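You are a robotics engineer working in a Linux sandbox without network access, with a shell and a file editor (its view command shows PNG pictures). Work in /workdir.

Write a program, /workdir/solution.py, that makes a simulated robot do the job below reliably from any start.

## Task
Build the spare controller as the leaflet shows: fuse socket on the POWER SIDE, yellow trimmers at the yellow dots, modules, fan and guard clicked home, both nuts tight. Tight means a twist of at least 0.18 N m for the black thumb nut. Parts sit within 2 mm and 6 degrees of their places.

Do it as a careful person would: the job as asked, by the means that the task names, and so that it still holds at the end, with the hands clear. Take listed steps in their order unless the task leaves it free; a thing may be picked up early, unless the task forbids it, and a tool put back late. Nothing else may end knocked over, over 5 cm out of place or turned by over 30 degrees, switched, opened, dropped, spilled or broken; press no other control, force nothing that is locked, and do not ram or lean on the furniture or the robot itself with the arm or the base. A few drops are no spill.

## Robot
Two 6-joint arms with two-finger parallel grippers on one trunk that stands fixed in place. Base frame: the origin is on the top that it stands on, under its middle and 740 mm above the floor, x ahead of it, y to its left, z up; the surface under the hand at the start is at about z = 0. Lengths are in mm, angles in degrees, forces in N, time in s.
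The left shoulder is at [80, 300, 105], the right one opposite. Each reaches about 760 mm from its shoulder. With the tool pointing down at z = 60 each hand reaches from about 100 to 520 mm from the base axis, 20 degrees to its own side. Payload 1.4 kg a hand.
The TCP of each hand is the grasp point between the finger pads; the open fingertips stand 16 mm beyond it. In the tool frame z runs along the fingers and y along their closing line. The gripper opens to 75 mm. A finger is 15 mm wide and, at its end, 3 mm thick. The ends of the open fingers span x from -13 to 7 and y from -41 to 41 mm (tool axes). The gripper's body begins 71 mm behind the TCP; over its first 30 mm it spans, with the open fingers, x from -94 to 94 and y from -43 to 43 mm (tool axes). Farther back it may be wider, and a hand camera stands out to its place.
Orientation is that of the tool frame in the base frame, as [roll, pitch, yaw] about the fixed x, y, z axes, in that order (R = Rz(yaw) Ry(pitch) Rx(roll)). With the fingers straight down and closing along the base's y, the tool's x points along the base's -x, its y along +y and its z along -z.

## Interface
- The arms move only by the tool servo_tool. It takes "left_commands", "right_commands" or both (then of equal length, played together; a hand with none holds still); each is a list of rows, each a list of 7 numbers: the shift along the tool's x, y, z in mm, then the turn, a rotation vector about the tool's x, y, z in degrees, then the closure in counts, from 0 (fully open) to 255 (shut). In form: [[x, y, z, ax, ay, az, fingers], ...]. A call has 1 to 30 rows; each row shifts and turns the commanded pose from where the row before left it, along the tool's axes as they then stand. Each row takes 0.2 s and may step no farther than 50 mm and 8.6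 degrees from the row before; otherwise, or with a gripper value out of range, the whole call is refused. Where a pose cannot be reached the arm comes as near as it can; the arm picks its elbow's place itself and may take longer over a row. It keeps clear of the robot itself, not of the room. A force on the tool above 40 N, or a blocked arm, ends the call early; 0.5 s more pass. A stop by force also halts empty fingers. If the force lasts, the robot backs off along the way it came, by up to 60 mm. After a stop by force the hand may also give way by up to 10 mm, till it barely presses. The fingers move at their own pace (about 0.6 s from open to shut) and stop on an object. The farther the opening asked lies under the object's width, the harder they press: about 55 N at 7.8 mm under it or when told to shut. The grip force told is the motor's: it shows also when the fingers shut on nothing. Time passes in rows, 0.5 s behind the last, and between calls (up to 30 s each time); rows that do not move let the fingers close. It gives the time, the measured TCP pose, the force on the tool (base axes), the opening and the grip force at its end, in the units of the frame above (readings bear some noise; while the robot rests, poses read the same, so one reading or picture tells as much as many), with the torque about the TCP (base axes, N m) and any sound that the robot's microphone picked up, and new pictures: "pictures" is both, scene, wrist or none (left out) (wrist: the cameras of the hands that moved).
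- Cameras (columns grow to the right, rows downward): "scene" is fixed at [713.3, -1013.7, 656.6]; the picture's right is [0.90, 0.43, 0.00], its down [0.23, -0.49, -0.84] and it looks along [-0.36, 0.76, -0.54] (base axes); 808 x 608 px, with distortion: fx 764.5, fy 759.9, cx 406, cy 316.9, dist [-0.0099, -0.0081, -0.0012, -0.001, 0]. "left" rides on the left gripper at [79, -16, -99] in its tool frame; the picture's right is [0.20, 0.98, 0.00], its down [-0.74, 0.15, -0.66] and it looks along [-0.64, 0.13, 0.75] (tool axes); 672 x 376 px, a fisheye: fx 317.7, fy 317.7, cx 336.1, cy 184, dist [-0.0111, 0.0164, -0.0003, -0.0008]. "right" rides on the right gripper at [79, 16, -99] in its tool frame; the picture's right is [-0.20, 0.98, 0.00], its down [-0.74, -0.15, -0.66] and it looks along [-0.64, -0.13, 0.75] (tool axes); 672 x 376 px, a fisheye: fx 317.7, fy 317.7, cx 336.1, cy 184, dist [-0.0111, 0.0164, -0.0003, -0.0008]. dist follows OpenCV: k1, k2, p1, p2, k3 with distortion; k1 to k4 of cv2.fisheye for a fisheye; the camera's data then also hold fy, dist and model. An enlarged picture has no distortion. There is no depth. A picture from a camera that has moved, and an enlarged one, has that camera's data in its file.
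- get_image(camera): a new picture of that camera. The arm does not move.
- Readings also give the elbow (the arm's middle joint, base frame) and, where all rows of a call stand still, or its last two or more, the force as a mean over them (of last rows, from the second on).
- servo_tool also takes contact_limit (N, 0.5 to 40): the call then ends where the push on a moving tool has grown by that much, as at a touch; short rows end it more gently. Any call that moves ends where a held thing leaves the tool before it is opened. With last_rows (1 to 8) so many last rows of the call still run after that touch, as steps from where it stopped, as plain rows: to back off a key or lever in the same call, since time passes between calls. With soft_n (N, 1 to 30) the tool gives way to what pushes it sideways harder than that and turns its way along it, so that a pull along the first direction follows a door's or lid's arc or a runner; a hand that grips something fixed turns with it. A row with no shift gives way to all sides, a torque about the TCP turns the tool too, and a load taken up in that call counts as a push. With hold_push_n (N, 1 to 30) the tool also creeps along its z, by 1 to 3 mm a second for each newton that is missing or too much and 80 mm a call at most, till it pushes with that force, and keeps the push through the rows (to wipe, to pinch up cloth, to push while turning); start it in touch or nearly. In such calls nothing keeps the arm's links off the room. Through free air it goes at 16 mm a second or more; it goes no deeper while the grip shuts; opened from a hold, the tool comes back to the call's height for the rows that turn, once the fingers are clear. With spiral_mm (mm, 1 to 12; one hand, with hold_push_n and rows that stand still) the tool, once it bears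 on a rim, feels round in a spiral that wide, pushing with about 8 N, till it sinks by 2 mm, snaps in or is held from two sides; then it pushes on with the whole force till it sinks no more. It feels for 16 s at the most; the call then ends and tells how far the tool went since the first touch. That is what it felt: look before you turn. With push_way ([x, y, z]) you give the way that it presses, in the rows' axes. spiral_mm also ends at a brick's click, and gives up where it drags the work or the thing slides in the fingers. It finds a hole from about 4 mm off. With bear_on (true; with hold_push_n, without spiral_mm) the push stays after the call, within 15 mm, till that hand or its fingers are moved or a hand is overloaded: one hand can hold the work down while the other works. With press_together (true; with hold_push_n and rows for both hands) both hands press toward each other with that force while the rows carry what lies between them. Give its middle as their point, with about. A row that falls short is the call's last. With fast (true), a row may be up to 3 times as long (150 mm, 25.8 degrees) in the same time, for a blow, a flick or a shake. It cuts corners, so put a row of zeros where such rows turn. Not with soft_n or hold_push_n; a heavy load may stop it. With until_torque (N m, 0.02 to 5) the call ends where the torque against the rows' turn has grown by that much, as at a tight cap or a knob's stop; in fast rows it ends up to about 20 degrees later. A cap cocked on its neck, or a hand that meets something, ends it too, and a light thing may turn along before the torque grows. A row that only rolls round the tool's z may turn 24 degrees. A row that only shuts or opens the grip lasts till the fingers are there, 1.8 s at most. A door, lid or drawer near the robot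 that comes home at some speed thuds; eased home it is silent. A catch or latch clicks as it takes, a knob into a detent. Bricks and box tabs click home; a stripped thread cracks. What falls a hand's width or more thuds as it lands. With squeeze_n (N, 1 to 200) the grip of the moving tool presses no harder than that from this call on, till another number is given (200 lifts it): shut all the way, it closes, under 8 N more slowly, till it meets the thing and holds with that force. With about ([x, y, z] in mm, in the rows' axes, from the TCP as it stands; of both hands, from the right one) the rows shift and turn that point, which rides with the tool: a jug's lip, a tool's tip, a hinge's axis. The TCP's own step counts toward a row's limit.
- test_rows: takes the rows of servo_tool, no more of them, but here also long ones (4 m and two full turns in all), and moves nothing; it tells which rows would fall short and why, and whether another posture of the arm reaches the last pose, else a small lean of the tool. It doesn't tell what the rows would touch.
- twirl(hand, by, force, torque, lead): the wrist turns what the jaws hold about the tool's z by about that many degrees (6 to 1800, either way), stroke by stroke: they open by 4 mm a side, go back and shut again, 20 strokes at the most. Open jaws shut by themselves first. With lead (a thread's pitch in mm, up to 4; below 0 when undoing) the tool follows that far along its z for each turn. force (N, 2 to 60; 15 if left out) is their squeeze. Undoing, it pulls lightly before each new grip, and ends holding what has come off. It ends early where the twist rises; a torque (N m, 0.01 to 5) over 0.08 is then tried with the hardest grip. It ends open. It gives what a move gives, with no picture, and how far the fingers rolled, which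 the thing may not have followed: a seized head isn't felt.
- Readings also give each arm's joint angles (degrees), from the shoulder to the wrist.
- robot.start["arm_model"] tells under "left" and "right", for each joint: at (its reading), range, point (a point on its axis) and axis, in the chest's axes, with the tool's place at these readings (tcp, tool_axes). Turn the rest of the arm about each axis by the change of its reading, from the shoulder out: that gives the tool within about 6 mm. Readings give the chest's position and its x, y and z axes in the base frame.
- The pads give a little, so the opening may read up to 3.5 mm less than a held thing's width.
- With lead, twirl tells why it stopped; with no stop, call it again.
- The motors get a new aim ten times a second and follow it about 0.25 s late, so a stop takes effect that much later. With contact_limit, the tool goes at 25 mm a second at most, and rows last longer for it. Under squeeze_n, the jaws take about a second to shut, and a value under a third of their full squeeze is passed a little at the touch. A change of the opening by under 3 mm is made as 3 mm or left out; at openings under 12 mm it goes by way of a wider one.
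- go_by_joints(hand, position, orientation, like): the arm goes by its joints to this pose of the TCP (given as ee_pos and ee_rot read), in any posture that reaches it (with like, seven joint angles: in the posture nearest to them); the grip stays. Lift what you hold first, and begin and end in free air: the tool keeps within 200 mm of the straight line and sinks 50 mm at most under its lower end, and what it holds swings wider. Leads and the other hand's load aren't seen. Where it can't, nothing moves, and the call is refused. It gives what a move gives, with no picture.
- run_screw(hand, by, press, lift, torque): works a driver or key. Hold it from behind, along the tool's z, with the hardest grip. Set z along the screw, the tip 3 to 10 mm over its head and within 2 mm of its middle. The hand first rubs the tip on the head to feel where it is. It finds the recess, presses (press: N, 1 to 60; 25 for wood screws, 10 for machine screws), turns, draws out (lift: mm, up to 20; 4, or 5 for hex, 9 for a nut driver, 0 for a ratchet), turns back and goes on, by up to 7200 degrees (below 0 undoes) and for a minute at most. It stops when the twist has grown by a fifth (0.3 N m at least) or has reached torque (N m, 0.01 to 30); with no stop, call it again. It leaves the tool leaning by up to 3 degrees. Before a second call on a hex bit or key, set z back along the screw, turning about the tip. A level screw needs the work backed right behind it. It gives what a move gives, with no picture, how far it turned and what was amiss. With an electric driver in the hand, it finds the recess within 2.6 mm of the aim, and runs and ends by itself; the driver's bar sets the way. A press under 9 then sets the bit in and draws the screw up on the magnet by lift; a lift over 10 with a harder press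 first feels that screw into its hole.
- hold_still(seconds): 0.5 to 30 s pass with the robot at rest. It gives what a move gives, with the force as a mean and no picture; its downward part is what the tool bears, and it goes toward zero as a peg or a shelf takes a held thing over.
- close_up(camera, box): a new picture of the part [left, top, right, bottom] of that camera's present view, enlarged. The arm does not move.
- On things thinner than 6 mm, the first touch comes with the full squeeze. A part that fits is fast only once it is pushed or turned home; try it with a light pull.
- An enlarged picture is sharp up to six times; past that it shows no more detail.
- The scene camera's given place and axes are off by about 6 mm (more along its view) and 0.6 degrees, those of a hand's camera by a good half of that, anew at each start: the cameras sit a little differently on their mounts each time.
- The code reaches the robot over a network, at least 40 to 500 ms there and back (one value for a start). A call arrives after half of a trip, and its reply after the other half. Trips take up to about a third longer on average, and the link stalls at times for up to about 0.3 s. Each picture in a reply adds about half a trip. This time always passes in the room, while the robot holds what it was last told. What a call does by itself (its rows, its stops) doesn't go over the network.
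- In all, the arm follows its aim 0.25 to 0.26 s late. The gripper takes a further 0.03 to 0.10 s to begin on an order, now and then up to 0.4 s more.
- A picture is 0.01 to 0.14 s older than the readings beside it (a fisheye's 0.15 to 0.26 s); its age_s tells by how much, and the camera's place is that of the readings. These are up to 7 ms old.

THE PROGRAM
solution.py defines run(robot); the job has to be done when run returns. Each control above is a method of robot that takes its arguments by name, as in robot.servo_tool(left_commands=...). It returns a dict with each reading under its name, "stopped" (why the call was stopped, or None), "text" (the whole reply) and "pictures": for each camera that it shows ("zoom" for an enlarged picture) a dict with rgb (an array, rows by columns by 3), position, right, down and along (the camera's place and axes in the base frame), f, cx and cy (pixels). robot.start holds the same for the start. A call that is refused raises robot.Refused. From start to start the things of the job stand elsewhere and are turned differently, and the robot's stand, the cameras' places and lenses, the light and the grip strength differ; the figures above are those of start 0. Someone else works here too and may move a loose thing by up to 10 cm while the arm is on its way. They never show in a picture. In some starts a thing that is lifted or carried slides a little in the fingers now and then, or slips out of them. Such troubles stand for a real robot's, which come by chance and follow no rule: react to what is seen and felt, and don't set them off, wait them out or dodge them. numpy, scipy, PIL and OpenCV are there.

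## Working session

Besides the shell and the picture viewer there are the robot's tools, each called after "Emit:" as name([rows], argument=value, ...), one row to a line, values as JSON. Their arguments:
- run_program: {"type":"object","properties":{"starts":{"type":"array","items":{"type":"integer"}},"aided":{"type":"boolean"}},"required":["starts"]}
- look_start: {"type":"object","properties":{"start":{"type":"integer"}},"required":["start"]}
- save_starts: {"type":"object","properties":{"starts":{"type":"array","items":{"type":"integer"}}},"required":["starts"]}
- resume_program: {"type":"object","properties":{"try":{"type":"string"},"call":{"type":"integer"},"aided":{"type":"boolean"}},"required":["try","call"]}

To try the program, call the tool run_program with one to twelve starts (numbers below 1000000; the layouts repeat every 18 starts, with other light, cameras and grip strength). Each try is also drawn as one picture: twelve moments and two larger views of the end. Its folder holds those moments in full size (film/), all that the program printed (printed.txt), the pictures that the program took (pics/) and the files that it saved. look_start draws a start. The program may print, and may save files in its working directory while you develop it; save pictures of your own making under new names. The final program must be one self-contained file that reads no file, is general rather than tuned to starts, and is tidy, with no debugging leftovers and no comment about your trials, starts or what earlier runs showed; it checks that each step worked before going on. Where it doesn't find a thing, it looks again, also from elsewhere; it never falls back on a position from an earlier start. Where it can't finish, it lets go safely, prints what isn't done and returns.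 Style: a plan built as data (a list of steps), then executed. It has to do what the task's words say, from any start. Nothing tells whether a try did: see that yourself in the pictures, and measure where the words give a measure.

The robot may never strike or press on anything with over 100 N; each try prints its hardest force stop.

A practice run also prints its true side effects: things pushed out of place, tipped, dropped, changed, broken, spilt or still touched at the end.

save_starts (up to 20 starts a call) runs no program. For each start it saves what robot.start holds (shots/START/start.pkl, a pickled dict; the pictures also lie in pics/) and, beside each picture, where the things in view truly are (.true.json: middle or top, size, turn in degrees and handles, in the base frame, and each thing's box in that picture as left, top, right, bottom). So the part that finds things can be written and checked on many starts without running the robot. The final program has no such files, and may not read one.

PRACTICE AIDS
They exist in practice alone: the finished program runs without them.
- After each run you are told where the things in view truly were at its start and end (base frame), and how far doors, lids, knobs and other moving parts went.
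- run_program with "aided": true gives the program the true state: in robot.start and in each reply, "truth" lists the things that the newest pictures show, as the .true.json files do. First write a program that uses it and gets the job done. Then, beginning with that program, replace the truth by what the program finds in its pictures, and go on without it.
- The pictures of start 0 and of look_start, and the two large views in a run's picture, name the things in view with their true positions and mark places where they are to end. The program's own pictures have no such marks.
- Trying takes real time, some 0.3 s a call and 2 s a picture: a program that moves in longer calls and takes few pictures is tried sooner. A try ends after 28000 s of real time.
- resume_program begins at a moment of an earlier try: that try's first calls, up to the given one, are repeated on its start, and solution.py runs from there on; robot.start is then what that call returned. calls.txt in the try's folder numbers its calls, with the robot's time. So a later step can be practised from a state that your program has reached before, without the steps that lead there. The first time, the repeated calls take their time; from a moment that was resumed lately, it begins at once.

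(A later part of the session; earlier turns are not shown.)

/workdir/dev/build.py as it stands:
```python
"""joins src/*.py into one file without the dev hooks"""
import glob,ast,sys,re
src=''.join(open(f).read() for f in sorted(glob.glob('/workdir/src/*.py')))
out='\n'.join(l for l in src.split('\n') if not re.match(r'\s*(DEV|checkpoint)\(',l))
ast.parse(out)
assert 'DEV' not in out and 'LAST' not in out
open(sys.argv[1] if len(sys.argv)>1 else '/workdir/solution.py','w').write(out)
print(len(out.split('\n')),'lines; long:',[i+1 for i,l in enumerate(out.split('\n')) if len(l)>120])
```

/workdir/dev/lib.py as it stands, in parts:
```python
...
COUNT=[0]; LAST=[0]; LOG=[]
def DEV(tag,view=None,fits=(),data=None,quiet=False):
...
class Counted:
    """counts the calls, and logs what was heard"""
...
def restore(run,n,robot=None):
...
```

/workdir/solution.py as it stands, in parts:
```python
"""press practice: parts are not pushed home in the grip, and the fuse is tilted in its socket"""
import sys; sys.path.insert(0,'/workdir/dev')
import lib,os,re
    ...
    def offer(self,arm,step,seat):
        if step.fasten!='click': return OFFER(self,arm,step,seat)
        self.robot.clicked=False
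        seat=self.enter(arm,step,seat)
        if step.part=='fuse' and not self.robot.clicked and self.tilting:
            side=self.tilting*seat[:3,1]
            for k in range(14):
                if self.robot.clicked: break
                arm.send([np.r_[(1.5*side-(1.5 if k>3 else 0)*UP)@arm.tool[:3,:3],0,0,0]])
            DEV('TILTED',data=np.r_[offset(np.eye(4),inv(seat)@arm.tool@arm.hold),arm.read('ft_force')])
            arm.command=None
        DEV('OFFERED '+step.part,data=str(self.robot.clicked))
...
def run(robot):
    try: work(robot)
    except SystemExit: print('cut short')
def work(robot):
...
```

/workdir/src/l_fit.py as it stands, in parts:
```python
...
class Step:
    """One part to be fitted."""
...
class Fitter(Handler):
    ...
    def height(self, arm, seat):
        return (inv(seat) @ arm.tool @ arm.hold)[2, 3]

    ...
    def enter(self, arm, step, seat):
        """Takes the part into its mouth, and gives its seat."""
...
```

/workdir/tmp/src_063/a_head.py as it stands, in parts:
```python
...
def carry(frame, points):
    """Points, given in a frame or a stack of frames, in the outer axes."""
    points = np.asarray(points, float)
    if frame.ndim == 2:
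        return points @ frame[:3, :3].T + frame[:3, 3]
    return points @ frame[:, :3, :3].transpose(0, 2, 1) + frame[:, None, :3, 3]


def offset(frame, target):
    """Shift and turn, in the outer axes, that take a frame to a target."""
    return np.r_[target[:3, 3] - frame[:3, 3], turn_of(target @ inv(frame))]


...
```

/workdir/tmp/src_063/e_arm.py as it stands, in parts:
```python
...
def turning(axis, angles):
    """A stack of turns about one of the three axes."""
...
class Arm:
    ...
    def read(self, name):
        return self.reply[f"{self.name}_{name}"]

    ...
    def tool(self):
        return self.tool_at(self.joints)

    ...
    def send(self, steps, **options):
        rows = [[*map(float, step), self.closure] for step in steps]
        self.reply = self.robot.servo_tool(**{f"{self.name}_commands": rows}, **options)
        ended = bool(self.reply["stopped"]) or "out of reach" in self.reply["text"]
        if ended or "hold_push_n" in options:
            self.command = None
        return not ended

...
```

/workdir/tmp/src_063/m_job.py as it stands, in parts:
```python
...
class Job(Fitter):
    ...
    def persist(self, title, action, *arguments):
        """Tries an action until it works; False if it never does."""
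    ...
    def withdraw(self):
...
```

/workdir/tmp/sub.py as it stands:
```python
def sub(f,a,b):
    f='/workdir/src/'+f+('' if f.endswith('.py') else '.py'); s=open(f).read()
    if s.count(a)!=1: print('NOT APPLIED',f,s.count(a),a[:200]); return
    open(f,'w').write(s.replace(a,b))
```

```bash
cd /workdir; cat > tmp/pk.sh <<'E'
for r in "$@"; do echo "== $r"; awk '/OFFERED|TILTED|CHECK (fuse|driver|radio|fan|guard)|heard|TROUBLE|STOPPED/{if(n){print "   poked x" n, "first", f, "last", l; n=0} print substr($0,1,130)} / poked /{n++; s=$0; sub(/.*\[/,"[",s); gsub(/ +/," ",s); l=s; if(n==1)f=s}' runs/$r/log.txt; done
E
sh tmp/pk.sh 065_start3 065_start6 065_start22 065_start28 065_start23 065_start14 065_start20 065_start42
```

```text
== 065_start3
59 TROUBLE board  the fingers missed the terminal block @ persist>fit>clear_way>take>pick
79    >  servo_tool stopped in row 12 (left hand): the force on the tool changed by as much as was asked; the commanded pose now l
107    >  servo_tool stopped in row 5 (left hand): the force on the tool changed by as much as was asked; the commanded pose now l
128    >  servo_tool stopped in row 12 (left hand): the force on the tool changed by as much as was asked; the commanded pose now 
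148    >  servo_tool stopped in row 11 (left hand): the force on the tool changed by as much as was asked; the commanded pose now 
169    >  servo_tool stopped in row 11 (left hand): the force on the tool changed by as much as was asked; the commanded pose now 
214 TILTED  [ 0.55  1.94  2.42 -5.09  0.03  0.5   2.2   0.9  13.7 ]
214 OFFERED fuse  False
219 CHECK fuse  [ 0.06 -0.27  2.45 -5.64  0.12  0.64]
   poked x3 first [-2.37 -0. 1.94 -2.09 -0.12 0.2 2.2 7.4 ] last [-0.51 -0. 1.09 -2.09 -0.12 0. 2. 10.8 ]
228    >  servo_tool heard: snap
   poked x1 first [-0.17 0.12 -0.25 -2.09 -0.12 0.5 1.9 10.5 ] last [-0.17 0.12 -0.25 -2.09 -0.12 0.5 1.9 10.5 ]
273    >  servo_tool stopped in row 3 (left hand): the force on the tool changed by as much as was asked; the commanded pose now l
302    >  servo_tool stopped in row 12 (left hand): the force on the tool changed by as much as was asked; the commanded pose now 
329 OFFERED fan  False
334 CHECK fan  [ 0.09 -0.27  1.26  0.26 -0.08 -0.06]
   poked x8 first [ 0.76 0.52 0.8 0.12 -0.27 0.3 2.5 8.2 ] last [ 0.86 0.41 0.19 0.12 -0.27 -1.2 2.1 18. ]
348    >  servo_tool heard: snap
   poked x1 first [ 0.36 0.97 -0.29 0.12 -0.27 -1.4 2.5 18.6 ] last [ 0.36 0.97 -0.29 0.12 -0.27 -1.4 2.5 18.6 ]
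375 OFFERED guard  False
380 CHECK guard  [-0.19  0.34  0.05 -0.14 -0.01 -0.09]
   poked x7 first [-0.47 0.02 -0.54 0.05 -0.09 0.6 0.8 5.6 ] last [-0.08 0.09 -0.89 0.05 -0.09 -1.1 3.4 14.6 ]
393    >  servo_tool heard: snap
== 065_start6
123    >  servo_tool stopped in row 11 (left hand): the force on the tool changed by as much as was asked; the commanded pose now 
139    >  servo_tool stopped in row 6 (left hand): the held thing left the tool; the commanded pose is now the measured one STOPPE
139 TROUBLE board  the left arm was stopped: stopped in row 6 (left hand): the held thing left the tool; the commanded pose is now
171    >  servo_tool the left tool went since the first touch: [0.1, -2.9, -34.0] | stopped in row 8 (left hand): it sank and bear
174    >  servo_tool stopped in row 5 (left hand): the force on the tool changed by as much as was asked; the commanded pose now l
196    >  servo_tool stopped in row 12 (left hand): the force on the tool changed by as much as was asked; the commanded pose now 
215    >  servo_tool stopped in row 12 (left hand): the force on the tool changed by as much as was asked; the commanded pose now 
257 TILTED  [ 2.03  2.65  1.68 -4.22 -0.47  0.27  2.4  -0.1  12.5 ]
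257 OFFERED fuse  False
262 CHECK fuse  [-0.2  -0.16  3.58 -4.54 -0.24  0.07]
   poked x30 first [-1.85 0.9 2.93 -1.67 -0.17 1.1 2.2 8.7 ] last [ 0.6 -0.8 -7.4 -1.7 -0.2 -2.4 -0.9 36.7]
301 CHECK fuse  [ 0.    0.58  2.33 10.25 -2.58 -0.13]
   poked x31 first [ 5.14 -0.04 1.27 3.96 -0.99 -0.7 2.9 8.1 ] last [-0.1 -0.3 -8.4 4. -1. -1.6 -0.7 37.2]
338    >  go_by_joints heard: snap
356    >  servo_tool stopped in row 12 (left hand): the force on the tool changed by as much as was asked; the commanded pose now 
385 OFFERED driver  False
390 CHECK driver 1  [ 0.36 -0.21  1.54  0.24 -0.12  0.1 ]
   poked x40 first [ 0.22 1.85 0.48 0.06 -0.06 3.1 2.6 5.8 ] last [ -0.1 1.6 -11.7 0.1 -0.1 -2.1 -3. 36.1]
439 CHECK driver 1  [-0.2  -0.3   1.15 -0.19  0.86  1.24]
   poked x40 first [ 0.96 -0.23 0.42 0.2 -0.42 1.4 0.5 4.7 ] last [ -0.8 1.4 -11.3 0.2 -0.4 -2.9 -4.4 36.1]
488 CHECK driver 1  [ 0.09 -0.04  1.11 -0.08  0.72 -0.13]
   poked x40 first [ 0.04 0.59 0.21 0.16 -0.49 2.3 2.4 6.7 ] last [ -0.4 0.5 -11.6 0.2 -0.5 -3.8 -3.4 36.7]
537 CHECK driver 1  [-0.25 -0.29  1.2  -0.33  0.99  0.34]
   poked x40 first [-0.1 0.31 0.34 0.25 -0.61 2.9 0.9 5.4 ] last [ -0.5 0.4 -11.7 0.2 -0.6 -1.8 -3.4 35.8]
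587 CHECK driver 1  [ 0.02 -0.09  0.96 -0.17  0.95  0.59]
== 065_start22
49    >  servo_tool stopped in row 12 (left hand): the force on the tool changed by as much as was asked; the commanded pose now l
78    >  servo_tool the left tool went since the first touch: [-1.0, -0.8, -35.8] | stopped in row 8 (left hand): it sank and bear
81    >  servo_tool stopped in row 5 (left hand): the force on the tool changed by as much as was asked; the commanded pose now li
104    >  servo_tool stopped in row 12 (left hand): the force on the tool changed by as much as was asked; the commanded pose now 
121    >  servo_tool stopped in row 6 (left hand): the held thing left the tool; the commanded pose is now the measured one STOPPE
121 TROUBLE fuse  the left arm was stopped: stopped in row 6 (left hand): the held thing left the tool; the commanded pose is now 
141    >  servo_tool stopped in row 10 (left hand): the force on the tool changed by as much as was asked; the commanded pose now 
164    >  servo_tool stopped in row 3 (left hand): the force on the tool changed by as much as was asked; the commanded pose now l
205    >  servo_tool heard: snap
205 TILTED  [-0.59 -1.11 -1.3   3.45  0.17 -0.74 -5.3   1.6  13.9 ]
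205 OFFERED fuse  True
225    >  servo_tool stopped in row 11 (left hand): the force on the tool changed by as much as was asked; the commanded pose now 
254 OFFERED driver  False
259 CHECK driver 1  [ 0.68  0.12  1.7   0.42 -0.22 -0.15]
   poked x9 first [-0.08 0.68 -0.03 -0.14 0.04 1.4 -0.1 6.4 ] last [-0.24 0.97 -1.22 -0.14 0.04 1.6 -0.6 15.7 ]
274    >  servo_tool heard: snap
== 065_start28
49    >  servo_tool stopped in row 12 (left hand): the force on the tool changed by as much as was asked; the commanded pose now l
81    >  servo_tool stopped in row 5 (left hand): the force on the tool changed by as much as was asked; the commanded pose now li
92 TROUBLE fuse  the fuse is not where it was @ persist>fit>fetch>take>pick>reach_for>sight
118    >  servo_tool stopped in row 13 (left hand): the force on the tool changed by as much as was asked; the commanded pose now 
139    >  servo_tool stopped in row 14 (left hand): the force on the tool changed by as much as was asked; the commanded pose now 
180    >  servo_tool stopped in row 13 (left hand): the force on the tool changed by as much as was asked; the commanded pose now 
238    >  servo_tool heard: snap
238 TILTED  [-0.99 -1.23 -0.64  0.83  0.28 -0.35 -2.    0.8   8.3 ]
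238 OFFERED fuse  True
260    >  servo_tool stopped in row 11 (left hand): the force on the tool changed by as much as was asked; the commanded pose now 
287 OFFERED driver  False
292 CHECK driver 1  [-0.03 -0.13  1.56  0.07 -0.36 -0.42]
   poked x9 first [ 0.31 -0.3 -0.02 -0.06 0.17 1.6 1.4 9.3 ] last [-0.23 0.62 -1.57 -0.06 0.17 0. -0.1 17.7 ]
307    >  servo_tool heard: snap
== 065_start23
85    >  servo_tool stopped in row 11 (left hand): the force on the tool changed by as much as was asked; the commanded pose now l
113    >  servo_tool stopped in row 5 (left hand): the force on the tool changed by as much as was asked; the commanded pose now l
141    >  servo_tool stopped in row 10 (right hand): the force on the tool changed by as much as was asked; the commanded pose now
164    >  servo_tool stopped in row 11 (left hand): the force on the tool changed by as much as was asked; the commanded pose now 
182    >  servo_tool stopped in row 12 (left hand): the force on the tool changed by as much as was asked; the commanded pose now 
203    >  servo_tool stopped in row 12 (left hand): the force on the tool changed by as much as was asked; the commanded pose now 
266    >  servo_tool heard: snap
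266 TILTED  [ 1.49 -2.38  0.17  3.59 -0.27 -0.35  0.9  -1.1  13.7 ]
266 OFFERED fuse  True
301    >  servo_tool stopped in row 4 (left hand): the force on the tool changed by as much as was asked; the commanded pose now l
338 OFFERED fan  False
343 CHECK fan  [ 0.1   0.1   1.25  0.17 -0.6   0.05]
   poked x16 first [-0.07 0. 1.09 0.15 -0.23 1. 3.1 3.7 ] last [ 0.01 0.43 -1.1 0.15 -0.23 -1.6 0.9 15.6 ]
365    >  servo_tool heard: snap
   poked x1 first [-0.75 0.56 -1.93 0.15 -0.23 -1.9 0.7 16.1 ] last [-0.75 0.56 -1.93 0.15 -0.23 -1.9 0.7 16.1 ]
390 OFFERED guard  False
395 CHECK guard  [ 0.23  0.01  0.23 -0.1   0.1  -0.16]
   poked x18 first [ 0.1 0.37 -0.5 0.07 -0.01 0.6 3.6 5.4 ] last [-0.05 0.53 -3.14 0.07 -0.01 -2.4 1. 17.9 ]
419    >  servo_tool heard: snap
== 065_start14
47    >  servo_tool stopped in row 10 (right hand): the force on the tool changed by as much as was asked; the commanded pose now 
96    >  servo_tool stopped in row 5 (right hand): the force on the tool changed by as much as was asked; the commanded pose now l
107 TROUBLE fuse  the fuse is not where it was @ persist>fit>fetch>take>pick>reach_for>sight
133    >  servo_tool stopped in row 11 (right hand): the force on the tool changed by as much as was asked; the commanded pose now
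152    >  servo_tool stopped in row 4 (right hand): the force on the tool changed by as much as was asked; the commanded pose now 
192    >  servo_tool heard: snap
192 TILTED  [-2.25  0.56 -0.22 -4.67  0.67 -0.47  1.8   0.9  13.1 ]
192 OFFERED fuse  True
232    >  servo_tool the right tool went since the first touch: [1.4, 0.3, -3.4] | stopped in row 8 (right hand): the force on the
235    >  servo_tool stopped in row 5 (right hand): the force on the tool changed by as much as was asked; the commanded pose now 
289 OFFERED fan  False
294 CHECK fan  [-0.2   0.11  1.45 -0.31 -0.12 -0.19]
   poked x9 first [-0.41 -0.99 1.43 -0.06 -0.15 2.1 1.4 8.8 ] last [-0.39 -0.73 0.49 -0.06 -0.15 -0.8 0.1 15.8 ]
309    >  servo_tool heard: snap
   poked x1 first [-0.57 0.01 0. -0.06 -0.15 -0.1 0.4 16.4 ] last [-0.57 0.01 0. -0.06 -0.15 -0.1 0.4 16.4 ]
358    >  servo_tool stopped in row 12 (right hand): the force on the tool changed by as much as was asked; the commanded pose now
384 OFFERED guard  False
389 CHECK guard  [-0.07  0.18 -0.02  0.03  0.09  0.01]
   poked x8 first [ 0.08 0.01 -0.18 -0.01 0.04 1.4 -0.1 5.8 ] last [ 0.02 0.05 -0.83 -0.01 0.04 1.9 -2.5 15. ]
403    >  servo_tool heard: snap
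== 065_start20
50    >  servo_tool stopped in row 10 (right hand): the force on the tool changed by as much as was asked; the commanded pose now 
69    >  servo_tool stopped in row 5 (right hand): the held thing left the tool; the commanded pose is now the measured one STOPPE
69 TROUBLE board  the right arm was stopped: stopped in row 5 (right hand): the held thing left the tool; the commanded pose is no
99    >  servo_tool stopped in row 5 (right hand): the force on the tool changed by as much as was asked; the commanded pose now l
123    >  servo_tool stopped in row 9 (right hand): the force on the tool changed by as much as was asked; the commanded pose now 
145    >  servo_tool stopped in row 11 (right hand): the force on the tool changed by as much as was asked; the commanded pose now
182    >  servo_tool heard: snap
182 TILTED  [ 0.24 -0.61 -0.03  3.61  0.62 -0.29  1.9   0.9  11.7 ]
182 OFFERED fuse  True
202    >  servo_tool stopped in row 12 (right hand): the force on the tool changed by as much as was asked; the commanded pose now
252 OFFERED driver  False
257 CHECK driver 1  [-0.02 -0.14  0.99  0.16  0.21 -0.32]
   poked x10 first [ 0.89 -0.5 -0.17 0.06 -0.08 1.6 2.4 6. ] last [-0.22 0.15 -1.76 0.06 -0.08 0.8 0.6 16.7 ]
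273    >  servo_tool heard: snap
== 065_start42
38 TROUBLE board  the driver is not where it was @ persist>fit>clear_way>take>pick>reach_for>sight
64    >  servo_tool stopped in row 13 (left hand): the force on the tool changed by as much as was asked; the commanded pose now l
95    >  servo_tool the left tool went since the first touch: [-0.2, -2.6, -36.0] | stopped in row 8 (left hand): it sank and bear
98    >  servo_tool stopped in row 6 (left hand): the force on the tool changed by as much as was asked; the commanded pose now li
157    >  servo_tool stopped in row 12 (left hand): the force on the tool changed by as much as was asked; the commanded pose now 
210 OFFERED fuse  False
215 CHECK fuse  [ 0.6  -2.18  4.36  1.12  0.31  0.29]
   poked x39 first [2.27 0.58 4.8 0.55 0.03 0.4 0.3 7.1 ] last [ 1.5 0.3 -7.7 0.6 0. 6. -3.2 36.8]
263 CHECK fuse  [-0.4  0.1  7.7 54.4 -3.6 -3.2]
267 CHECK fuse  [-0.4  0.2  7.6 54.6 -3.4 -3.4]
271 CHECK fuse  [-0.  -0.2  6.7 53.8 -4.3 -2.5]
271 TROUBLE fuse  the fuse does not sit in its place @ persist>fit>click>check
327 OFFERED fuse  False
332 CHECK fuse  [ 0.01 -0.27  4.67 -0.42 -0.44  0.44]
   poked x33 first [-0.05 0.48 4.22 -0.04 -0.27 0.3 3.2 10.2 ] last [ 2.2 0. -7.3 -0. -0.3 0.3 -2.6 36.7]
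374 CHECK fuse  [ 0.32 -0.04  4.1  17.03  0.3   0.14]
378 CHECK fuse  [ 0.27 -0.08  3.9  16.96  0.31  0.15]
382 CHECK fuse  [ 0.17 -0.06  4.26 17.26  0.35  0.14]
382 TROUBLE fuse  the fuse does not sit in its place @ persist>fit>click>check
404    >  servo_tool stopped in row 4 (left hand): the force on the tool changed by as much as was asked; the commanded pose now l
432 OFFERED fuse  False
437 CHECK fuse  [-0.   -0.17  5.04 -0.42 -0.34  0.76]
   poked x40 first [ 0.8 1.98 4.45 -0.06 -0.21 0.2 2.6 8.3 ] last [ 3.8 3.1 -10.4 -0.1 -0.2 11.9 -2.5 24.9]
487 CHECK fuse  [ 0.32 -0.08  3.69 14.62  6.46  0.67]
491 CHECK fuse  [-0.12  0.12  3.82 14.36  7.36  0.96]
495 CHECK fuse  [-0.09  0.11  3.54 14.16  7.27  0.81]
495 TROUBLE fuse  the fuse does not sit in its place @ persist>fit>click>check
```

```bash
cd /workdir/tmp && python - <<'E'
from sub import sub
sub('e_arm','''    def bear_down(self, force, **options):
        self.send(np.zeros((8, 6)), hold_push_n=force, push_way=(-UP @ self.tool[:3, :3]).tolist(), **options)
''','''    @property
    def outward(self):
        """The level way from the foot to the hand, along which the soft arm strays as it bears down."""
        way = (self.tool[:3, 3] - self.foot) * (1, 1, 0)
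        return way / norm(way)

    def bear_down(self, force, sway=0, **options):
        """Pushes down; with a sway, round a loop of that radius toward the foot, which frees a wedged plug."""
        loop = sway * carry(turning(2, np.linspace(0, 360, 17 if sway else 9)), self.outward)
        shifts = np.diff(loop, axis=0) @ self.tool[:3, :3]
        self.send(np.c_[shifts, 0 * shifts], hold_push_n=force, push_way=(-UP @ self.tool[:3, :3]).tolist(), **options)
''')
sub('l_fit','''    watched: bool = False   # whether it hides its host from the hand's camera
''','''    watched: bool = False   # whether it hides its host from the hand's camera
    pushes: tuple = ((18, 0), (24, 0))      # force and sway of each push in the grip, till it clicks
''')
sub('l_fit','''    return Step(title, part, "board", (*socket, BOARD_TOP), "click", SOCKET_TOP - BOARD_TOP, 30)
''','''    return Step(title, part, "board", (*socket, BOARD_TOP), "click", SOCKET_TOP - BOARD_TOP, 30,
                pushes=((18, 0), (24, 0), (20, 5), (20, 8), (26, 11)))
''')
sub('l_fit','''            for force in (18, 24):
                if not self.robot.clicked:
                    arm.bear_down(force)
''','''            for force, sway in step.pushes:
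                if not self.robot.clicked:
                    arm.bear_down(force, sway)
''')
sub('l_fit','''            stray = (carry(arm.tool - tool, FINGER_TIP) + 0.3 * lean) * (1, 1, 0)
''','''            moved_by = carry(arm.tool - tool, FINGER_TIP)
            stray = moved_by * (1, 1, 0) + 0.3 * lean + FLEX * max(-moved_by[2], 0) * arm.outward
''')
sub('l_fit','''            if not arm.send([np.r_[-(0.6 * stray + 2.5 * UP) @ arm.tool[:3, :3], 0, 0, 0]]):
''','''            if not arm.send([np.r_[-(0.6 * stray + 2.5 * (UP + FLEX * arm.outward)) @ arm.tool[:3, :3], 0, 0, 0]]):
''')
sub('l_fit','''PRESS_LIMIT = 36
''','''PRESS_LIMIT = 36
FLEX = 0.22                 # how far the pressing fingertips stray outward for each mm that the arm gives
''')
E
cd .. && cat > dev/exp6.py <<'E'
"""rocking practice: modules are wedged by an outward push before the usual pushes"""
import sys; sys.path.insert(0,'/workdir/dev')
import lib,os,re
import numpy as np
from lib import *
class Limited(Counted):
    def __getattr__(s,name):
        if COUNT[0]>420: raise SystemExit
        return Counted.__getattr__(s,name)
FEEL,OFFER=Job.feel,Job.offer
def feel(self,arm,step,seat):
    if step.part=='fuse' and self.height(arm,seat)<step.mouth-1: return True
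    return FEEL(self,arm,step,seat)
def offer(self,arm,step,seat):
    if step.host!='board': return OFFER(self,arm,step,seat)
    self.robot.clicked=False
    seat=self.enter(arm,step,seat)
    log=lambda tag,*x: DEV(tag,data=np.r_[offset(np.eye(4),inv(seat)@arm.tool@arm.hold),x,arm.read('ft_force')])
    if not self.robot.clicked:
        arm.send([np.r_[(self.wedge*arm.outward-2*UP)@arm.tool[:3,:3],0,0,0]]*4); log('WEDGED')
    for force,sway in step.pushes:
        if not self.robot.clicked: arm.bear_down(force,sway); log('PUSHED',force,sway)
    DEV('OFFERED '+step.part,data=str(self.robot.clicked))
Job.feel,Job.offer=feel,offer
def run(robot):
    try: work(robot)
    except SystemExit: print('cut short')
def work(robot):
    lib.ATTEMPTS=4
    start=int(os.getcwd().split('start')[-1])
    job=Job(Limited(robot)); job.wedge=(0.8,1.5)[(start//18)%2]; job.persist('b',job.get_bearings)
    for n in ['board','fuse']+(['driver'] if start==6 else []):
        step=next(s for s in PLAN if s.part==n)
        if n=='driver': step=replace(step,pushes=())
        if not job.persist(step.title,job.fit,step): break
        DEV('FITTED '+n)
    job.withdraw()
E
python - <<'E'
import sys; sys.path.insert(0,'/workdir/dev')
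import exp6
from lib import *
job=restore('065_start3',min(int(f[:-4]) for f in os.listdir('/workdir/runs/065_start3/c')))
a=job.arms[0]; a.send=lambda s,**k: print(np.round(s[:,:3]@a.tool[:3,:3].T,1).cumsum(0)[::2],k)
print(a.outward); a.bear_down(20,5); a.bear_down(8,spiral_mm=4)
E
cp dev/exp6.py solution.py
```

```text
[0.26 0.96 0.  ]
Traceback (most recent call last):
  File "<stdin>", line 6, in <module>
  File "solution_src", line 1076, in bear_down
  File "<stdin>", line 5, in <lambda>
ValueError: matmul: Input operand 1 has a mismatch in its core dimension 0, with gufunc signature (n?,k),(k,m?)->(n?,m?) (size 3 is different from 6)
```

```bash
cd /workdir/tmp && python - <<'E'
from sub import sub
sub('e_arm','''        loop = sway * carry(turning(2, np.linspace(0, 360, 17 if sway else 9)), self.outward)
''','''        loop = sway * turning(2, np.linspace(0, 360, 17 if sway else 9))[:, :3, :3] @ self.outward
''')
E
cd .. && python - <<'E'
import sys; sys.path.insert(0,'/workdir/dev')
import exp6
from lib import *
job=restore('065_start3',min(int(f[:-4]) for f in os.listdir('/workdir/runs/065_start3/c')))
a=job.arms[0]; a.send=lambda s,**k: print(s.shape,np.round(s[:,:3]@a.tool[:3,:3].T,1).cumsum(0)[1::2].tolist(),k)
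print(a.outward); a.bear_down(20,5); a.bear_down(8,spiral_mm=4)
E
```

```text
[0.26 0.96 0.  ]
(16, 6) [[-3.7, -0.5, -0.0], [-6.1000000000000005, -3.5, -0.0], [-5.6000000000000005, -7.2, -0.0], [-2.6000000000000005, -9.6, -0.0], [1.0999999999999994, -9.1, 0.0], [3.4999999999999996, -6.1, 0.0], [2.9999999999999996, -2.3999999999999995, 0.0], [-4.440892098500626e-16, 5.551115123125783e-16, 0.0]] {'hold_push_n': 20, 'push_way': [0.06323316166518889, -0.009299990915391295, 0.9979554486222307]}
(8, 6) [[0.0, 0.0, 0.0], [0.0, 0.0, 0.0], [0.0, 0.0, 0.0], [0.0, 0.0, 0.0]] {'hold_push_n': 8, 'push_way': [0.06323316166518889, -0.009299990915391295, 0.9979554486222307], 'spiral_mm': 4}
```

Emit:
run_program(starts=[3,6,21,24,4,10,12,42,30,17])

```text
start 3: the program ran to its end; ended at 415 s after 198 calls; force stops 0; side effects: none; picture: runs/066_start3/film.png
truly, at the start (base frame, mm): circuit board middle [105.0, 568.0, 10.0], turned -6.0 degrees; blue hood middle [404.0, 720.0, 23.0], turned -71.0 degrees; motor driver middle [164.0, 317.0, 8.0], turned 135.0 degrees; motor driver middle [445.0, 112.0, 8.0], turned -136.0 degrees; motor driver middle [479.0, 258.0, 8.0], turned -130.0 degrees; motor driver middle [165.0, 52.0, 8.0], turned -112.0 degrees; red fuse middle [134.0, 428.0, 4.0], turned 90.0 degrees; terminal block middle [309.0, 381.0, 16.0], turned 76.0 degrees; radio module middle [182.0, 239.0, 8.0], turned -28.0 degrees; black fan middle [432.0, 337.0, 10.0], turned 70.0 degrees; white fan guard middle [389.0, 193.0, 5.0], turned 84.0 degrees; black thumb nut middle [433.0, 526.0, 8.0], turned -2.0 degrees; black thumb nut middle [429.0, 469.0, 8.0], turned 171.0 degrees; routed sign board middle [295.0, -400.0, 9.0], turned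 -90.0 degrees; o-shaped letter middle [430.0, -135.0, 9.0], turned -70.0 degrees; e-shaped letter middle [345.0, -135.0, 9.0], turned -115.0 degrees
truly, at the end (base frame, mm): circuit board middle [295.0, 450.0, 20.0], turned -89.0 degrees; blue hood middle [404.0, 720.0, 23.0], turned -71.0 degrees; motor driver middle [164.0, 317.0, 8.0], turned 135.0 degrees; motor driver middle [445.0, 112.0, 8.0], turned -136.0 degrees; motor driver middle [479.0, 258.0, 8.0], turned -130.0 degrees; motor driver middle [137.0, 254.0, 8.0], turned 169.0 degrees; red fuse middle [261.0, 495.0, 24.0], turned 90.0 degrees; terminal block middle [84.0, 666.0, 11.0], turned -174.0 degrees; radio module middle [182.0, 239.0, 8.0], turned -28.0 degrees; black fan middle [432.0, 337.0, 10.0], turned 70.0 degrees; white fan guard middle [389.0, 193.0, 5.0], turned 84.0 degrees; black thumb nut middle [433.0, 526.0, 8.0], turned -2.0 degrees; black thumb nut middle [429.0, 469.0, 8.0], turned 171.0 degrees
board: the board is not where it was

start 6: the program ran to its end; ended at 588 s after 295 calls; force stops 0; side effects: none; picture: runs/066_start6/film.png
truly, at the start (base frame, mm): circuit board middle [159.0, 655.0, 10.0], turned -82.0 degrees; blue hood middle [414.0, 862.0, 23.0], turned 74.0 degrees; motor driver middle [419.0, 338.0, 8.0], turned 144.0 degrees; motor driver middle [378.0, 264.0, 8.0], turned -99.0 degrees; motor driver middle [383.0, 555.0, 8.0], turned -51.0 degrees; motor driver middle [280.0, 500.0, 12.0], turned 84.0 degrees; motor driver middle [373.0, 139.0, 8.0], turned -50.0 degrees; red fuse middle [104.0, 430.0, 4.0], turned 59.0 degrees; terminal block middle [465.0, 621.0, 7.0], turned -151.0 degrees; radio module middle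 [205.0, 180.0, 8.0], turned 169.0 degrees; black fan middle [376.0, 419.0, 10.0], turned -69.0 degrees; white fan guard middle [478.0, 200.0, 5.0], turned 88.0 degrees; black thumb nut middle [389.0, 613.0, 8.0], turned 41.0 degrees; black thumb nut middle [474.0, 510.0, 8.0], turned 98.0 degrees; routed sign board middle [295.0, -300.0, 9.0], turned -90.0 degrees; leaflet middle [599.0, -300.0, 133.0], turned -90.0 degrees
truly, at the end (base frame, mm): circuit board middle [295.0, 549.0, 20.0], turned -90.0 degrees; blue hood middle [414.0, 862.0, 23.0], turned 74.0 degrees; motor driver middle [419.0, 338.0, 8.0], turned 144.0 degrees; motor driver middle [378.0, 264.0, 8.0], turned -99.0 degrees; motor driver middle [322.0, 601.0, 24.0], turned -89.0 degrees; motor driver middle [434.0, 484.0, 8.0], turned -77.0 degrees; motor driver middle [373.0, 139.0, 8.0], turned -50.0 degrees; red fuse middle [262.0, 595.0, 23.0], turned 91.0 degrees; terminal block middle [465.0, 621.0, 7.0], turned -151.0 degrees; radio module middle [205.0, 180.0, 8.0], turned 169.0 degrees; black fan middle [376.0, 419.0, 10.0], turned -69.0 degrees; white fan guard middle [478.0, 200.0, 5.0], turned 88.0 degrees; black thumb nut middle [389.0, 613.0, 8.0], turned 41.0 degrees; black thumb nut middle [474.0, 510.0, 8.0], turned 98.0 degrees

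start 21: the program ran to its end; ended at 492 s after 187 calls; force stops 0; side effects: none; picture: runs/066_start21/film.png
truly, at the start (base frame, mm): circuit board middle [105.0, 568.0, 10.0], turned -6.0 degrees; blue hood middle [404.0, 720.0, 23.0], turned -71.0 degrees; motor driver middle [164.0, 317.0, 8.0], turned 135.0 degrees; motor driver middle [445.0, 112.0, 8.0], turned -136.0 degrees; motor driver middle [479.0, 258.0, 8.0], turned -130.0 degrees; motor driver middle [137.0, 254.0, 8.0], turned 169.0 degrees; red fuse middle [134.0, 428.0, 4.0], turned 90.0 degrees; terminal block middle [309.0, 381.0, 16.0], turned 76.0 degrees; radio module middle [182.0, 239.0, 8.0], turned -28.0 degrees; black fan middle [432.0, 337.0, 10.0], turned 70.0 degrees; white fan guard middle [389.0, 193.0, 5.0], turned 84.0 degrees; black thumb nut middle [433.0, 526.0, 8.0], turned -2.0 degrees; black thumb nut middle [429.0, 469.0, 8.0], turned 171.0 degrees; routed sign board middle [295.0, -400.0, 9.0], turned -90.0 degrees; o-shaped letter middle [430.0, -135.0, 9.0], turned -70.0 degrees; e-shaped letter middle [345.0, -135.0, 9.0], turned -115.0 degrees
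truly, at the end (base frame, mm): circuit board middle [295.0, 450.0, 20.0], turned -90.0 degrees; blue hood middle [404.0, 720.0, 23.0], turned -71.0 degrees; motor driver middle [164.0, 317.0, 8.0], turned 135.0 degrees; motor driver middle [445.0, 112.0, 8.0], turned -136.0 degrees; motor driver middle [479.0, 258.0, 8.0], turned -130.0 degrees; motor driver middle [137.0, 254.0, 8.0], turned 169.0 degrees; motor driver middle [165.0, 52.0, 8.0], turned -112.0 degrees; red fuse middle [262.0, 495.0, 24.0], turned 90.0 degrees; terminal block middle [438.0, 409.0, 11.0], turned 171.0 degrees; radio module middle [182.0, 239.0, 8.0], turned -28.0 degrees; black fan middle [432.0, 337.0, 10.0], turned 70.0 degrees; white fan guard middle [389.0, 193.0, 5.0], turned 84.0 degrees; black thumb nut middle [433.0, 526.0, 8.0], turned -2.0 degrees; black thumb nut middle [429.0, 469.0, 8.0], turned 171.0 degrees
board: the terminal block is not where it was

start 24: the program ran to its end; ended at 381 s after 180 calls; force stops 0; side effects: none; picture: runs/066_start24/film.png
truly, at the start (base frame, mm): circuit board middle [159.0, 655.0, 10.0], turned -82.0 degrees; blue hood middle [414.0, 862.0, 23.0], turned 74.0 degrees; motor driver middle [419.0, 338.0, 8.0], turned 144.0 degrees; motor driver middle [378.0, 264.0, 8.0], turned -99.0 degrees; motor driver middle [383.0, 555.0, 8.0], turned -51.0 degrees; motor driver middle [280.0, 500.0, 12.0], turned 84.0 degrees; motor driver middle [373.0, 139.0, 8.0], turned -50.0 degrees; red fuse middle [104.0, 430.0, 4.0], turned 59.0 degrees; terminal block middle [465.0, 621.0, 7.0], turned -151.0 degrees; radio module middle [205.0, 180.0, 8.0], turned 169.0 degrees; black fan middle [376.0, 419.0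, 10.0], turned -69.0 degrees; white fan guard middle [478.0, 200.0, 5.0], turned 88.0 degrees; black thumb nut middle [389.0, 613.0, 8.0], turned 41.0 degrees; black thumb nut middle [474.0, 510.0, 8.0], turned 98.0 degrees; routed sign board middle [295.0, -300.0, 9.0], turned -90.0 degrees; leaflet middle [599.0, -300.0, 133.0], turned -90.0 degrees
truly, at the end (base frame, mm): circuit board middle [295.0, 550.0, 20.0], turned -90.0 degrees; blue hood middle [414.0, 862.0, 23.0], turned 74.0 degrees; motor driver middle [419.0, 338.0, 8.0], turned 144.0 degrees; motor driver middle [378.0, 264.0, 8.0], turned -99.0 degrees; motor driver middle [383.0, 555.0, 8.0], turned -51.0 degrees; motor driver middle [408.0, 687.0, 8.0], turned -178.0 degrees; motor driver middle [373.0, 139.0, 8.0], turned -50.0 degrees; red fuse middle [262.0, 596.0, 24.0], turned 90.0 degrees; terminal block middle [465.0, 621.0, 7.0], turned -151.0 degrees; radio module middle [205.0, 180.0, 8.0], turned 169.0 degrees; black fan middle [376.0, 419.0, 10.0], turned -69.0 degrees; white fan guard middle [478.0, 200.0, 5.0], turned 88.0 degrees; black thumb nut middle [389.0, 613.0, 8.0], turned 41.0 degrees; black thumb nut middle [474.0, 510.0, 8.0], turned 98.0 degrees

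start 4: the program ran to its end; ended at 324 s after 159 calls; force stops 0; side effects: none; picture: runs/066_start4/film.png
truly, at the start (base frame, mm): circuit board middle [188.0, 641.0, 17.0], turned -11.0 degrees; blue hood middle [478.0, 805.0, 23.0], turned -124.0 degrees; motor driver middle [468.0, 49.0, 8.0], turned 97.0 degrees; motor driver middle [395.0, 161.0, 8.0], turned 31.0 degrees; motor driver middle [459.0, 431.0, 8.0], turned 134.0 degrees; motor driver middle [451.0, 149.0, 8.0], turned -44.0 degrees; motor driver middle [266.0, 443.0, 14.0], turned -23.0 degrees; red fuse middle [177.0, 248.0, 4.0], turned 36.0 degrees; terminal block middle [406.0, 415.0, 7.0], turned 132.0 degrees; black fan middle [381.0, 252.0, 10.0], turned 121.0 degrees; white fan guard middle [489.0, 165.0, 5.0], turned -79.0 degrees; black thumb nut middle [342.0, 636.0, 8.0], turned 79.0 degrees; black thumb nut middle [448.0, 310.0, 8.0], turned -173.0 degrees; routed sign board middle [295.0, -400.0, 9.0], turned -90.0 degrees; o-shaped letter middle [430.0, -135.0, 9.0], turned -70.0 degrees; e-shaped letter middle [345.0, -135.0, 9.0], turned -115.0 degrees
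truly, at the end (base frame, mm): circuit board middle [295.0, 450.0, 20.0], turned -90.0 degrees; blue hood middle [478.0, 805.0, 23.0], turned -124.0 degrees; motor driver middle [468.0, 49.0, 8.0], turned 97.0 degrees; motor driver middle [395.0, 161.0, 8.0], turned 31.0 degrees; motor driver middle [459.0, 431.0, 8.0], turned 134.0 degrees; motor driver middle [451.0, 149.0, 8.0], turned -44.0 degrees; motor driver middle [430.0, 501.0, 8.0], turned -89.0 degrees; red fuse middle [262.0, 495.0, 23.0], turned 90.0 degrees; terminal block middle [406.0, 415.0, 7.0], turned 132.0 degrees; radio module middle [150.0, 176.0, 8.0], turned 127.0 degrees; black fan middle [381.0, 252.0, 10.0], turned 121.0 degrees; white fan guard middle [489.0, 165.0, 5.0], turned -79.0 degrees; black thumb nut middle [342.0, 636.0, 8.0], turned 79.0 degrees; black thumb nut middle [448.0, 310.0, 8.0], turned -173.0 degrees

start 10: the program ran to its end; ended at 365 s after 185 calls; force stops 0; side effects: none; picture: runs/066_start10/film.png
truly, at the start (base frame, mm): circuit board middle [306.0, 707.0, 15.0], turned 91.0 degrees; blue hood middle [472.0, 662.0, 23.0], turned -127.0 degrees; motor driver middle [218.0, 181.0, 8.0], turned -75.0 degrees; motor driver middle [559.0, 39.0, 8.0], turned 113.0 degrees; motor driver middle [277.0, 300.0, 12.0], turned 39.0 degrees; motor driver middle [401.0, 134.0, 8.0], turned 149.0 degrees; motor driver middle [195.0, 7.0, 8.0], turned 140.0 degrees; red fuse middle [230.0, 242.0, 4.0], turned -11.0 degrees; terminal block middle [406.0, 281.0, 7.0], turned 169.0 degrees; radio module middle [168.0, 101.0, 8.0], turned 58.0 degrees; black fan middle [436.0, 207.0, 10.0], turned 172.0 degrees; white fan guard middle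 [393.0, 34.0, 5.0], turned 98.0 degrees; black thumb nut middle [416.0, 496.0, 8.0], turned -156.0 degrees; black thumb nut middle [464.0, 320.0, 8.0], turned 21.0 degrees; o-shaped letter middle [430.0, -235.0, 9.0], turned -70.0 degrees; e-shaped letter middle [345.0, -235.0, 9.0], turned -115.0 degrees
truly, at the end (base frame, mm): circuit board middle [295.0, 349.0, 20.0], turned -90.0 degrees; blue hood middle [472.0, 662.0, 23.0], turned -127.0 degrees; motor driver middle [218.0, 181.0, 8.0], turned -75.0 degrees; motor driver middle [559.0, 39.0, 8.0], turned 113.0 degrees; motor driver middle [473.0, 436.0, 8.0], turned 137.0 degrees; motor driver middle [401.0, 134.0, 8.0], turned 149.0 degrees; motor driver middle [195.0, 7.0, 8.0], turned 140.0 degrees; red fuse middle [263.0, 395.0, 24.0], turned -90.0 degrees; terminal block middle [406.0, 281.0, 7.0], turned 169.0 degrees; radio module middle [168.0, 101.0, 8.0], turned 58.0 degrees; black fan middle [436.0, 207.0, 10.0], turned 172.0 degrees; white fan guard middle [393.0, 34.0, 5.0], turned 98.0 degrees; black thumb nut middle [416.0, 496.0, 8.0], turned -156.0 degrees; black thumb nut middle [464.0, 320.0, 8.0], turned 21.0 degrees

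start 12: the program ran to its end; ended at 340 s after 163 calls; force stops 0; side effects: none; picture: runs/066_start12/film.png
truly, at the start (base frame, mm): circuit board middle [252.0, 606.0, 18.0], turned 7.0 degrees; blue hood middle [499.0, 682.0, 23.0], turned -29.0 degrees; motor driver middle [195.0, 345.0, 8.0], turned 52.0 degrees; motor driver middle [302.0, 310.0, 12.0], turned 105.0 degrees; motor driver middle [96.0, 64.0, 8.0], turned -122.0 degrees; motor driver middle [353.0, 446.0, 8.0], turned 108.0 degrees; motor driver middle [173.0, 418.0, 8.0], turned -108.0 degrees; red fuse middle [194.0, 82.0, 4.0], turned -74.0 degrees; terminal block middle [254.0, -35.0, 7.0], turned 125.0 degrees; radio module middle [143.0, 148.0, 8.0], turned -89.0 degrees; black fan middle [449.0, 199.0, 10.0], turned -21.0 degrees; white fan guard middle [431.0, 65.0, 5.0], turned -15.0 degrees; black thumb nut middle [452.0, 499.0, 8.0], turned -2.0 degrees; black thumb nut middle [409.0, 302.0, 8.0], turned 114.0 degrees; o-shaped letter middle [430.0, -235.0, 9.0], turned -70.0 degrees; e-shaped letter middle [345.0, -235.0, 9.0], turned -115.0 degrees
truly, at the end (base frame, mm): circuit board middle [295.0, 349.0, 20.0], turned -90.0 degrees; blue hood middle [499.0, 682.0, 23.0], turned -29.0 degrees; motor driver middle [195.0, 345.0, 8.0], turned 52.0 degrees; motor driver middle [446.0, 410.0, 12.0], turned -81.0 degrees; motor driver middle [96.0, 64.0, 8.0], turned -122.0 degrees; motor driver middle [353.0, 446.0, 8.0], turned 108.0 degrees; motor driver middle [173.0, 418.0, 8.0], turned -108.0 degrees; red fuse middle [262.0, 395.0, 23.0], turned 90.0 degrees; terminal block middle [254.0, -35.0, 7.0], turned 125.0 degrees; radio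 module middle [143.0, 148.0, 8.0], turned -89.0 degrees; black fan middle [449.0, 199.0, 10.0], turned -21.0 degrees; white fan guard middle [431.0, 65.0, 5.0], turned -15.0 degrees; black thumb nut middle [452.0, 499.0, 8.0], turned -2.0 degrees; black thumb nut middle [409.0, 302.0, 8.0], turned 114.0 degrees

start 42: the program ran to its end; ended at 392 s after 177 calls; force stops 0; side effects: none; picture: runs/066_start42/film.png
truly, at the start (base frame, mm): circuit board middle [159.0, 655.0, 10.0], turned -82.0 degrees; blue hood middle [414.0, 862.0, 23.0], turned 74.0 degrees; motor driver middle [419.0, 338.0, 8.0], turned 144.0 degrees; motor driver middle [378.0, 264.0, 8.0], turned -99.0 degrees; motor driver middle [383.0, 555.0, 8.0], turned -51.0 degrees; motor driver middle [280.0, 500.0, 12.0], turned 84.0 degrees; motor driver middle [373.0, 139.0, 8.0], turned -50.0 degrees; red fuse middle [104.0, 430.0, 4.0], turned 59.0 degrees; terminal block middle [465.0, 621.0, 7.0], turned -151.0 degrees; radio module middle [205.0, 180.0, 8.0], turned 169.0 degrees; black fan middle [376.0, 419.0, 10.0], turned -69.0 degrees; white fan guard middle [478.0, 200.0, 5.0], turned 88.0 degrees; black thumb nut middle [389.0, 613.0, 8.0], turned 41.0 degrees; black thumb nut middle [474.0, 510.0, 8.0], turned 98.0 degrees; routed sign board middle [295.0, -300.0, 9.0], turned -90.0 degrees; leaflet middle [599.0, -300.0, 133.0], turned -90.0 degrees
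truly, at the end (base frame, mm): circuit board middle [294.0, 550.0, 20.0], turned -90.0 degrees; blue hood middle [414.0, 862.0, 23.0], turned 74.0 degrees; motor driver middle [419.0, 338.0, 8.0], turned 144.0 degrees; motor driver middle [378.0, 264.0, 8.0], turned -99.0 degrees; motor driver middle [383.0, 555.0, 8.0], turned -51.0 degrees; motor driver middle [391.0, 698.0, 8.0], turned 180.0 degrees; motor driver middle [373.0, 139.0, 8.0], turned -50.0 degrees; red fuse middle [262.0, 596.0, 23.0], turned 90.0 degrees; terminal block middle [465.0, 621.0, 7.0], turned -151.0 degrees; radio module middle [205.0, 180.0, 8.0], turned 169.0 degrees; black fan middle [376.0, 419.0, 10.0], turned -69.0 degrees; white fan guard middle [478.0, 200.0, 5.0], turned 88.0 degrees; black thumb nut middle [389.0, 613.0, 8.0], turned 41.0 degrees; black thumb nut middle [474.0, 510.0, 8.0], turned 98.0 degrees

start 30: the program ran to its end; ended at 499 s after 224 calls; force stops 0; side effects: none; picture: runs/066_start30/film.png
truly, at the start (base frame, mm): circuit board middle [252.0, 606.0, 18.0], turned 7.0 degrees; blue hood middle [499.0, 682.0, 23.0], turned -29.0 degrees; motor driver middle [195.0, 345.0, 8.0], turned 52.0 degrees; motor driver middle [302.0, 310.0, 12.0], turned 105.0 degrees; motor driver middle [96.0, 64.0, 8.0], turned -122.0 degrees; motor driver middle [353.0, 446.0, 8.0], turned 108.0 degrees; motor driver middle [173.0, 418.0, 8.0], turned -108.0 degrees; red fuse middle [194.0, 82.0, 4.0], turned -74.0 degrees; terminal block middle [254.0, -35.0, 7.0], turned 125.0 degrees; radio module middle [143.0, 148.0, 8.0], turned -89.0 degrees; black fan middle [449.0, 199.0, 10.0], turned -21.0 degrees; white fan guard middle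 [431.0, 65.0, 5.0], turned -15.0 degrees; black thumb nut middle [452.0, 499.0, 8.0], turned -2.0 degrees; black thumb nut middle [409.0, 302.0, 8.0], turned 114.0 degrees; o-shaped letter middle [430.0, -235.0, 9.0], turned -70.0 degrees; e-shaped letter middle [345.0, -235.0, 9.0], turned -115.0 degrees
truly, at the end (base frame, mm): circuit board middle [295.0, 349.0, 20.0], turned -90.0 degrees; blue hood middle [499.0, 682.0, 23.0], turned -29.0 degrees; motor driver middle [195.0, 345.0, 8.0], turned 52.0 degrees; motor driver middle [407.0, 428.0, 12.0], turned 117.0 degrees; motor driver middle [96.0, 64.0, 8.0], turned -122.0 degrees; motor driver middle [353.0, 446.0, 8.0], turned 108.0 degrees; motor driver middle [173.0, 418.0, 8.0], turned -108.0 degrees; red fuse middle [262.0, 395.0, 23.0], turned 91.0 degrees; terminal block middle [254.0, -35.0, 7.0], turned 125.0 degrees; radio module middle [143.0, 148.0, 8.0], turned -89.0 degrees; black fan middle [449.0, 199.0, 10.0], turned -21.0 degrees; white fan guard middle [431.0, 65.0, 5.0], turned -15.0 degrees; black thumb nut middle [452.0, 499.0, 8.0], turned -2.0 degrees; black thumb nut middle [409.0, 302.0, 8.0], turned 114.0 degrees
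fuse: the fuse is not where it was

start 17: the program ran to its end; ended at 449 s after 203 calls; force stops 0; side effects: none; picture: runs/066_start17/film.png
truly, at the start (base frame, mm): circuit board middle [168.0, -2.0, 20.0], turned -146.0 degrees; blue hood middle [301.0, 100.0, 23.0], turned -46.0 degrees; motor driver middle [529.0, -195.0, 8.0], turned -3.0 degrees; motor driver middle [663.0, -490.0, 8.0], turned -113.0 degrees; motor driver middle [611.0, -163.0, 8.0], turned 2.0 degrees; motor driver middle [462.0, -58.0, 8.0], turned -29.0 degrees; motor driver middle [387.0, -169.0, 12.0], turned -47.0 degrees; red fuse middle [360.0, -433.0, 4.0], turned -163.0 degrees; terminal block middle [524.0, -456.0, 7.0], turned -110.0 degrees; radio module middle [467.0, -442.0, 8.0], turned 129.0 degrees; black fan middle [614.0, -252.0, 10.0], turned -158.0 degrees; white fan guard middle [707.0, -401.0, 5.0], turned 132.0 degrees; black thumb nut middle [499.0, -150.0, 8.0], turned 140.0 degrees; black thumb nut middle [566.0, -118.0, 8.0], turned 113.0 degrees; leaflet middle [611.0, 45.0, 133.0], turned -45.0 degrees; l-shaped letter middle [718.0, -562.0, 9.0], turned 125.0 degrees
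truly, at the end (base frame, mm): circuit board middle [385.0, -180.0, 20.0], turned -45.0 degrees; blue hood middle [301.0, 100.0, 23.0], turned -46.0 degrees; motor driver middle [529.0, -195.0, 8.0], turned -3.0 degrees; motor driver middle [663.0, -490.0, 8.0], turned -113.0 degrees; motor driver middle [611.0, -163.0, 8.0], turned 2.0 degrees; motor driver middle [462.0, -58.0, 8.0], turned -29.0 degrees; motor driver middle [295.0, -316.0, 8.0], turned -133.0 degrees; red fuse middle [329.0, -171.0, 24.0], turned -46.0 degrees; terminal block middle [524.0, -456.0, 7.0], turned -110.0 degrees; radio module middle [467.0, -442.0, 8.0], turned 129.0 degrees; black fan middle [614.0, -252.0, 10.0], turned -158.0 degrees; white fan guard middle [707.0, -401.0, 5.0], turned 132.0 degrees; black thumb nut middle [499.0, -150.0, 8.0], turned 140.0 degrees; black thumb nut middle [566.0, -118.0, 8.0], turned 113.0 degrees; stepper motor middle [-123.0, 228.0, 36.0], turned 55.0 degrees
board: the board has slipped
```

```bash
cd /workdir && python dev/build.py && wc -l solution.py && grep -n "DEV\b\|checkpoint\|open(\|truth" solution.py; python -c "import solution; print('ok')"; cp solution.py tmp/solution_067.py; ls runs | tail -20
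```

```text
2468 lines; long: []
2467 solution.py
ok
064_start42
064_start6
065_start14
065_start20
065_start22
065_start23
065_start28
065_start3
065_start42
065_start6
066_start10
066_start12
066_start17
066_start21
066_start24
066_start3
066_start30
066_start4
066_start42
066_start6
```

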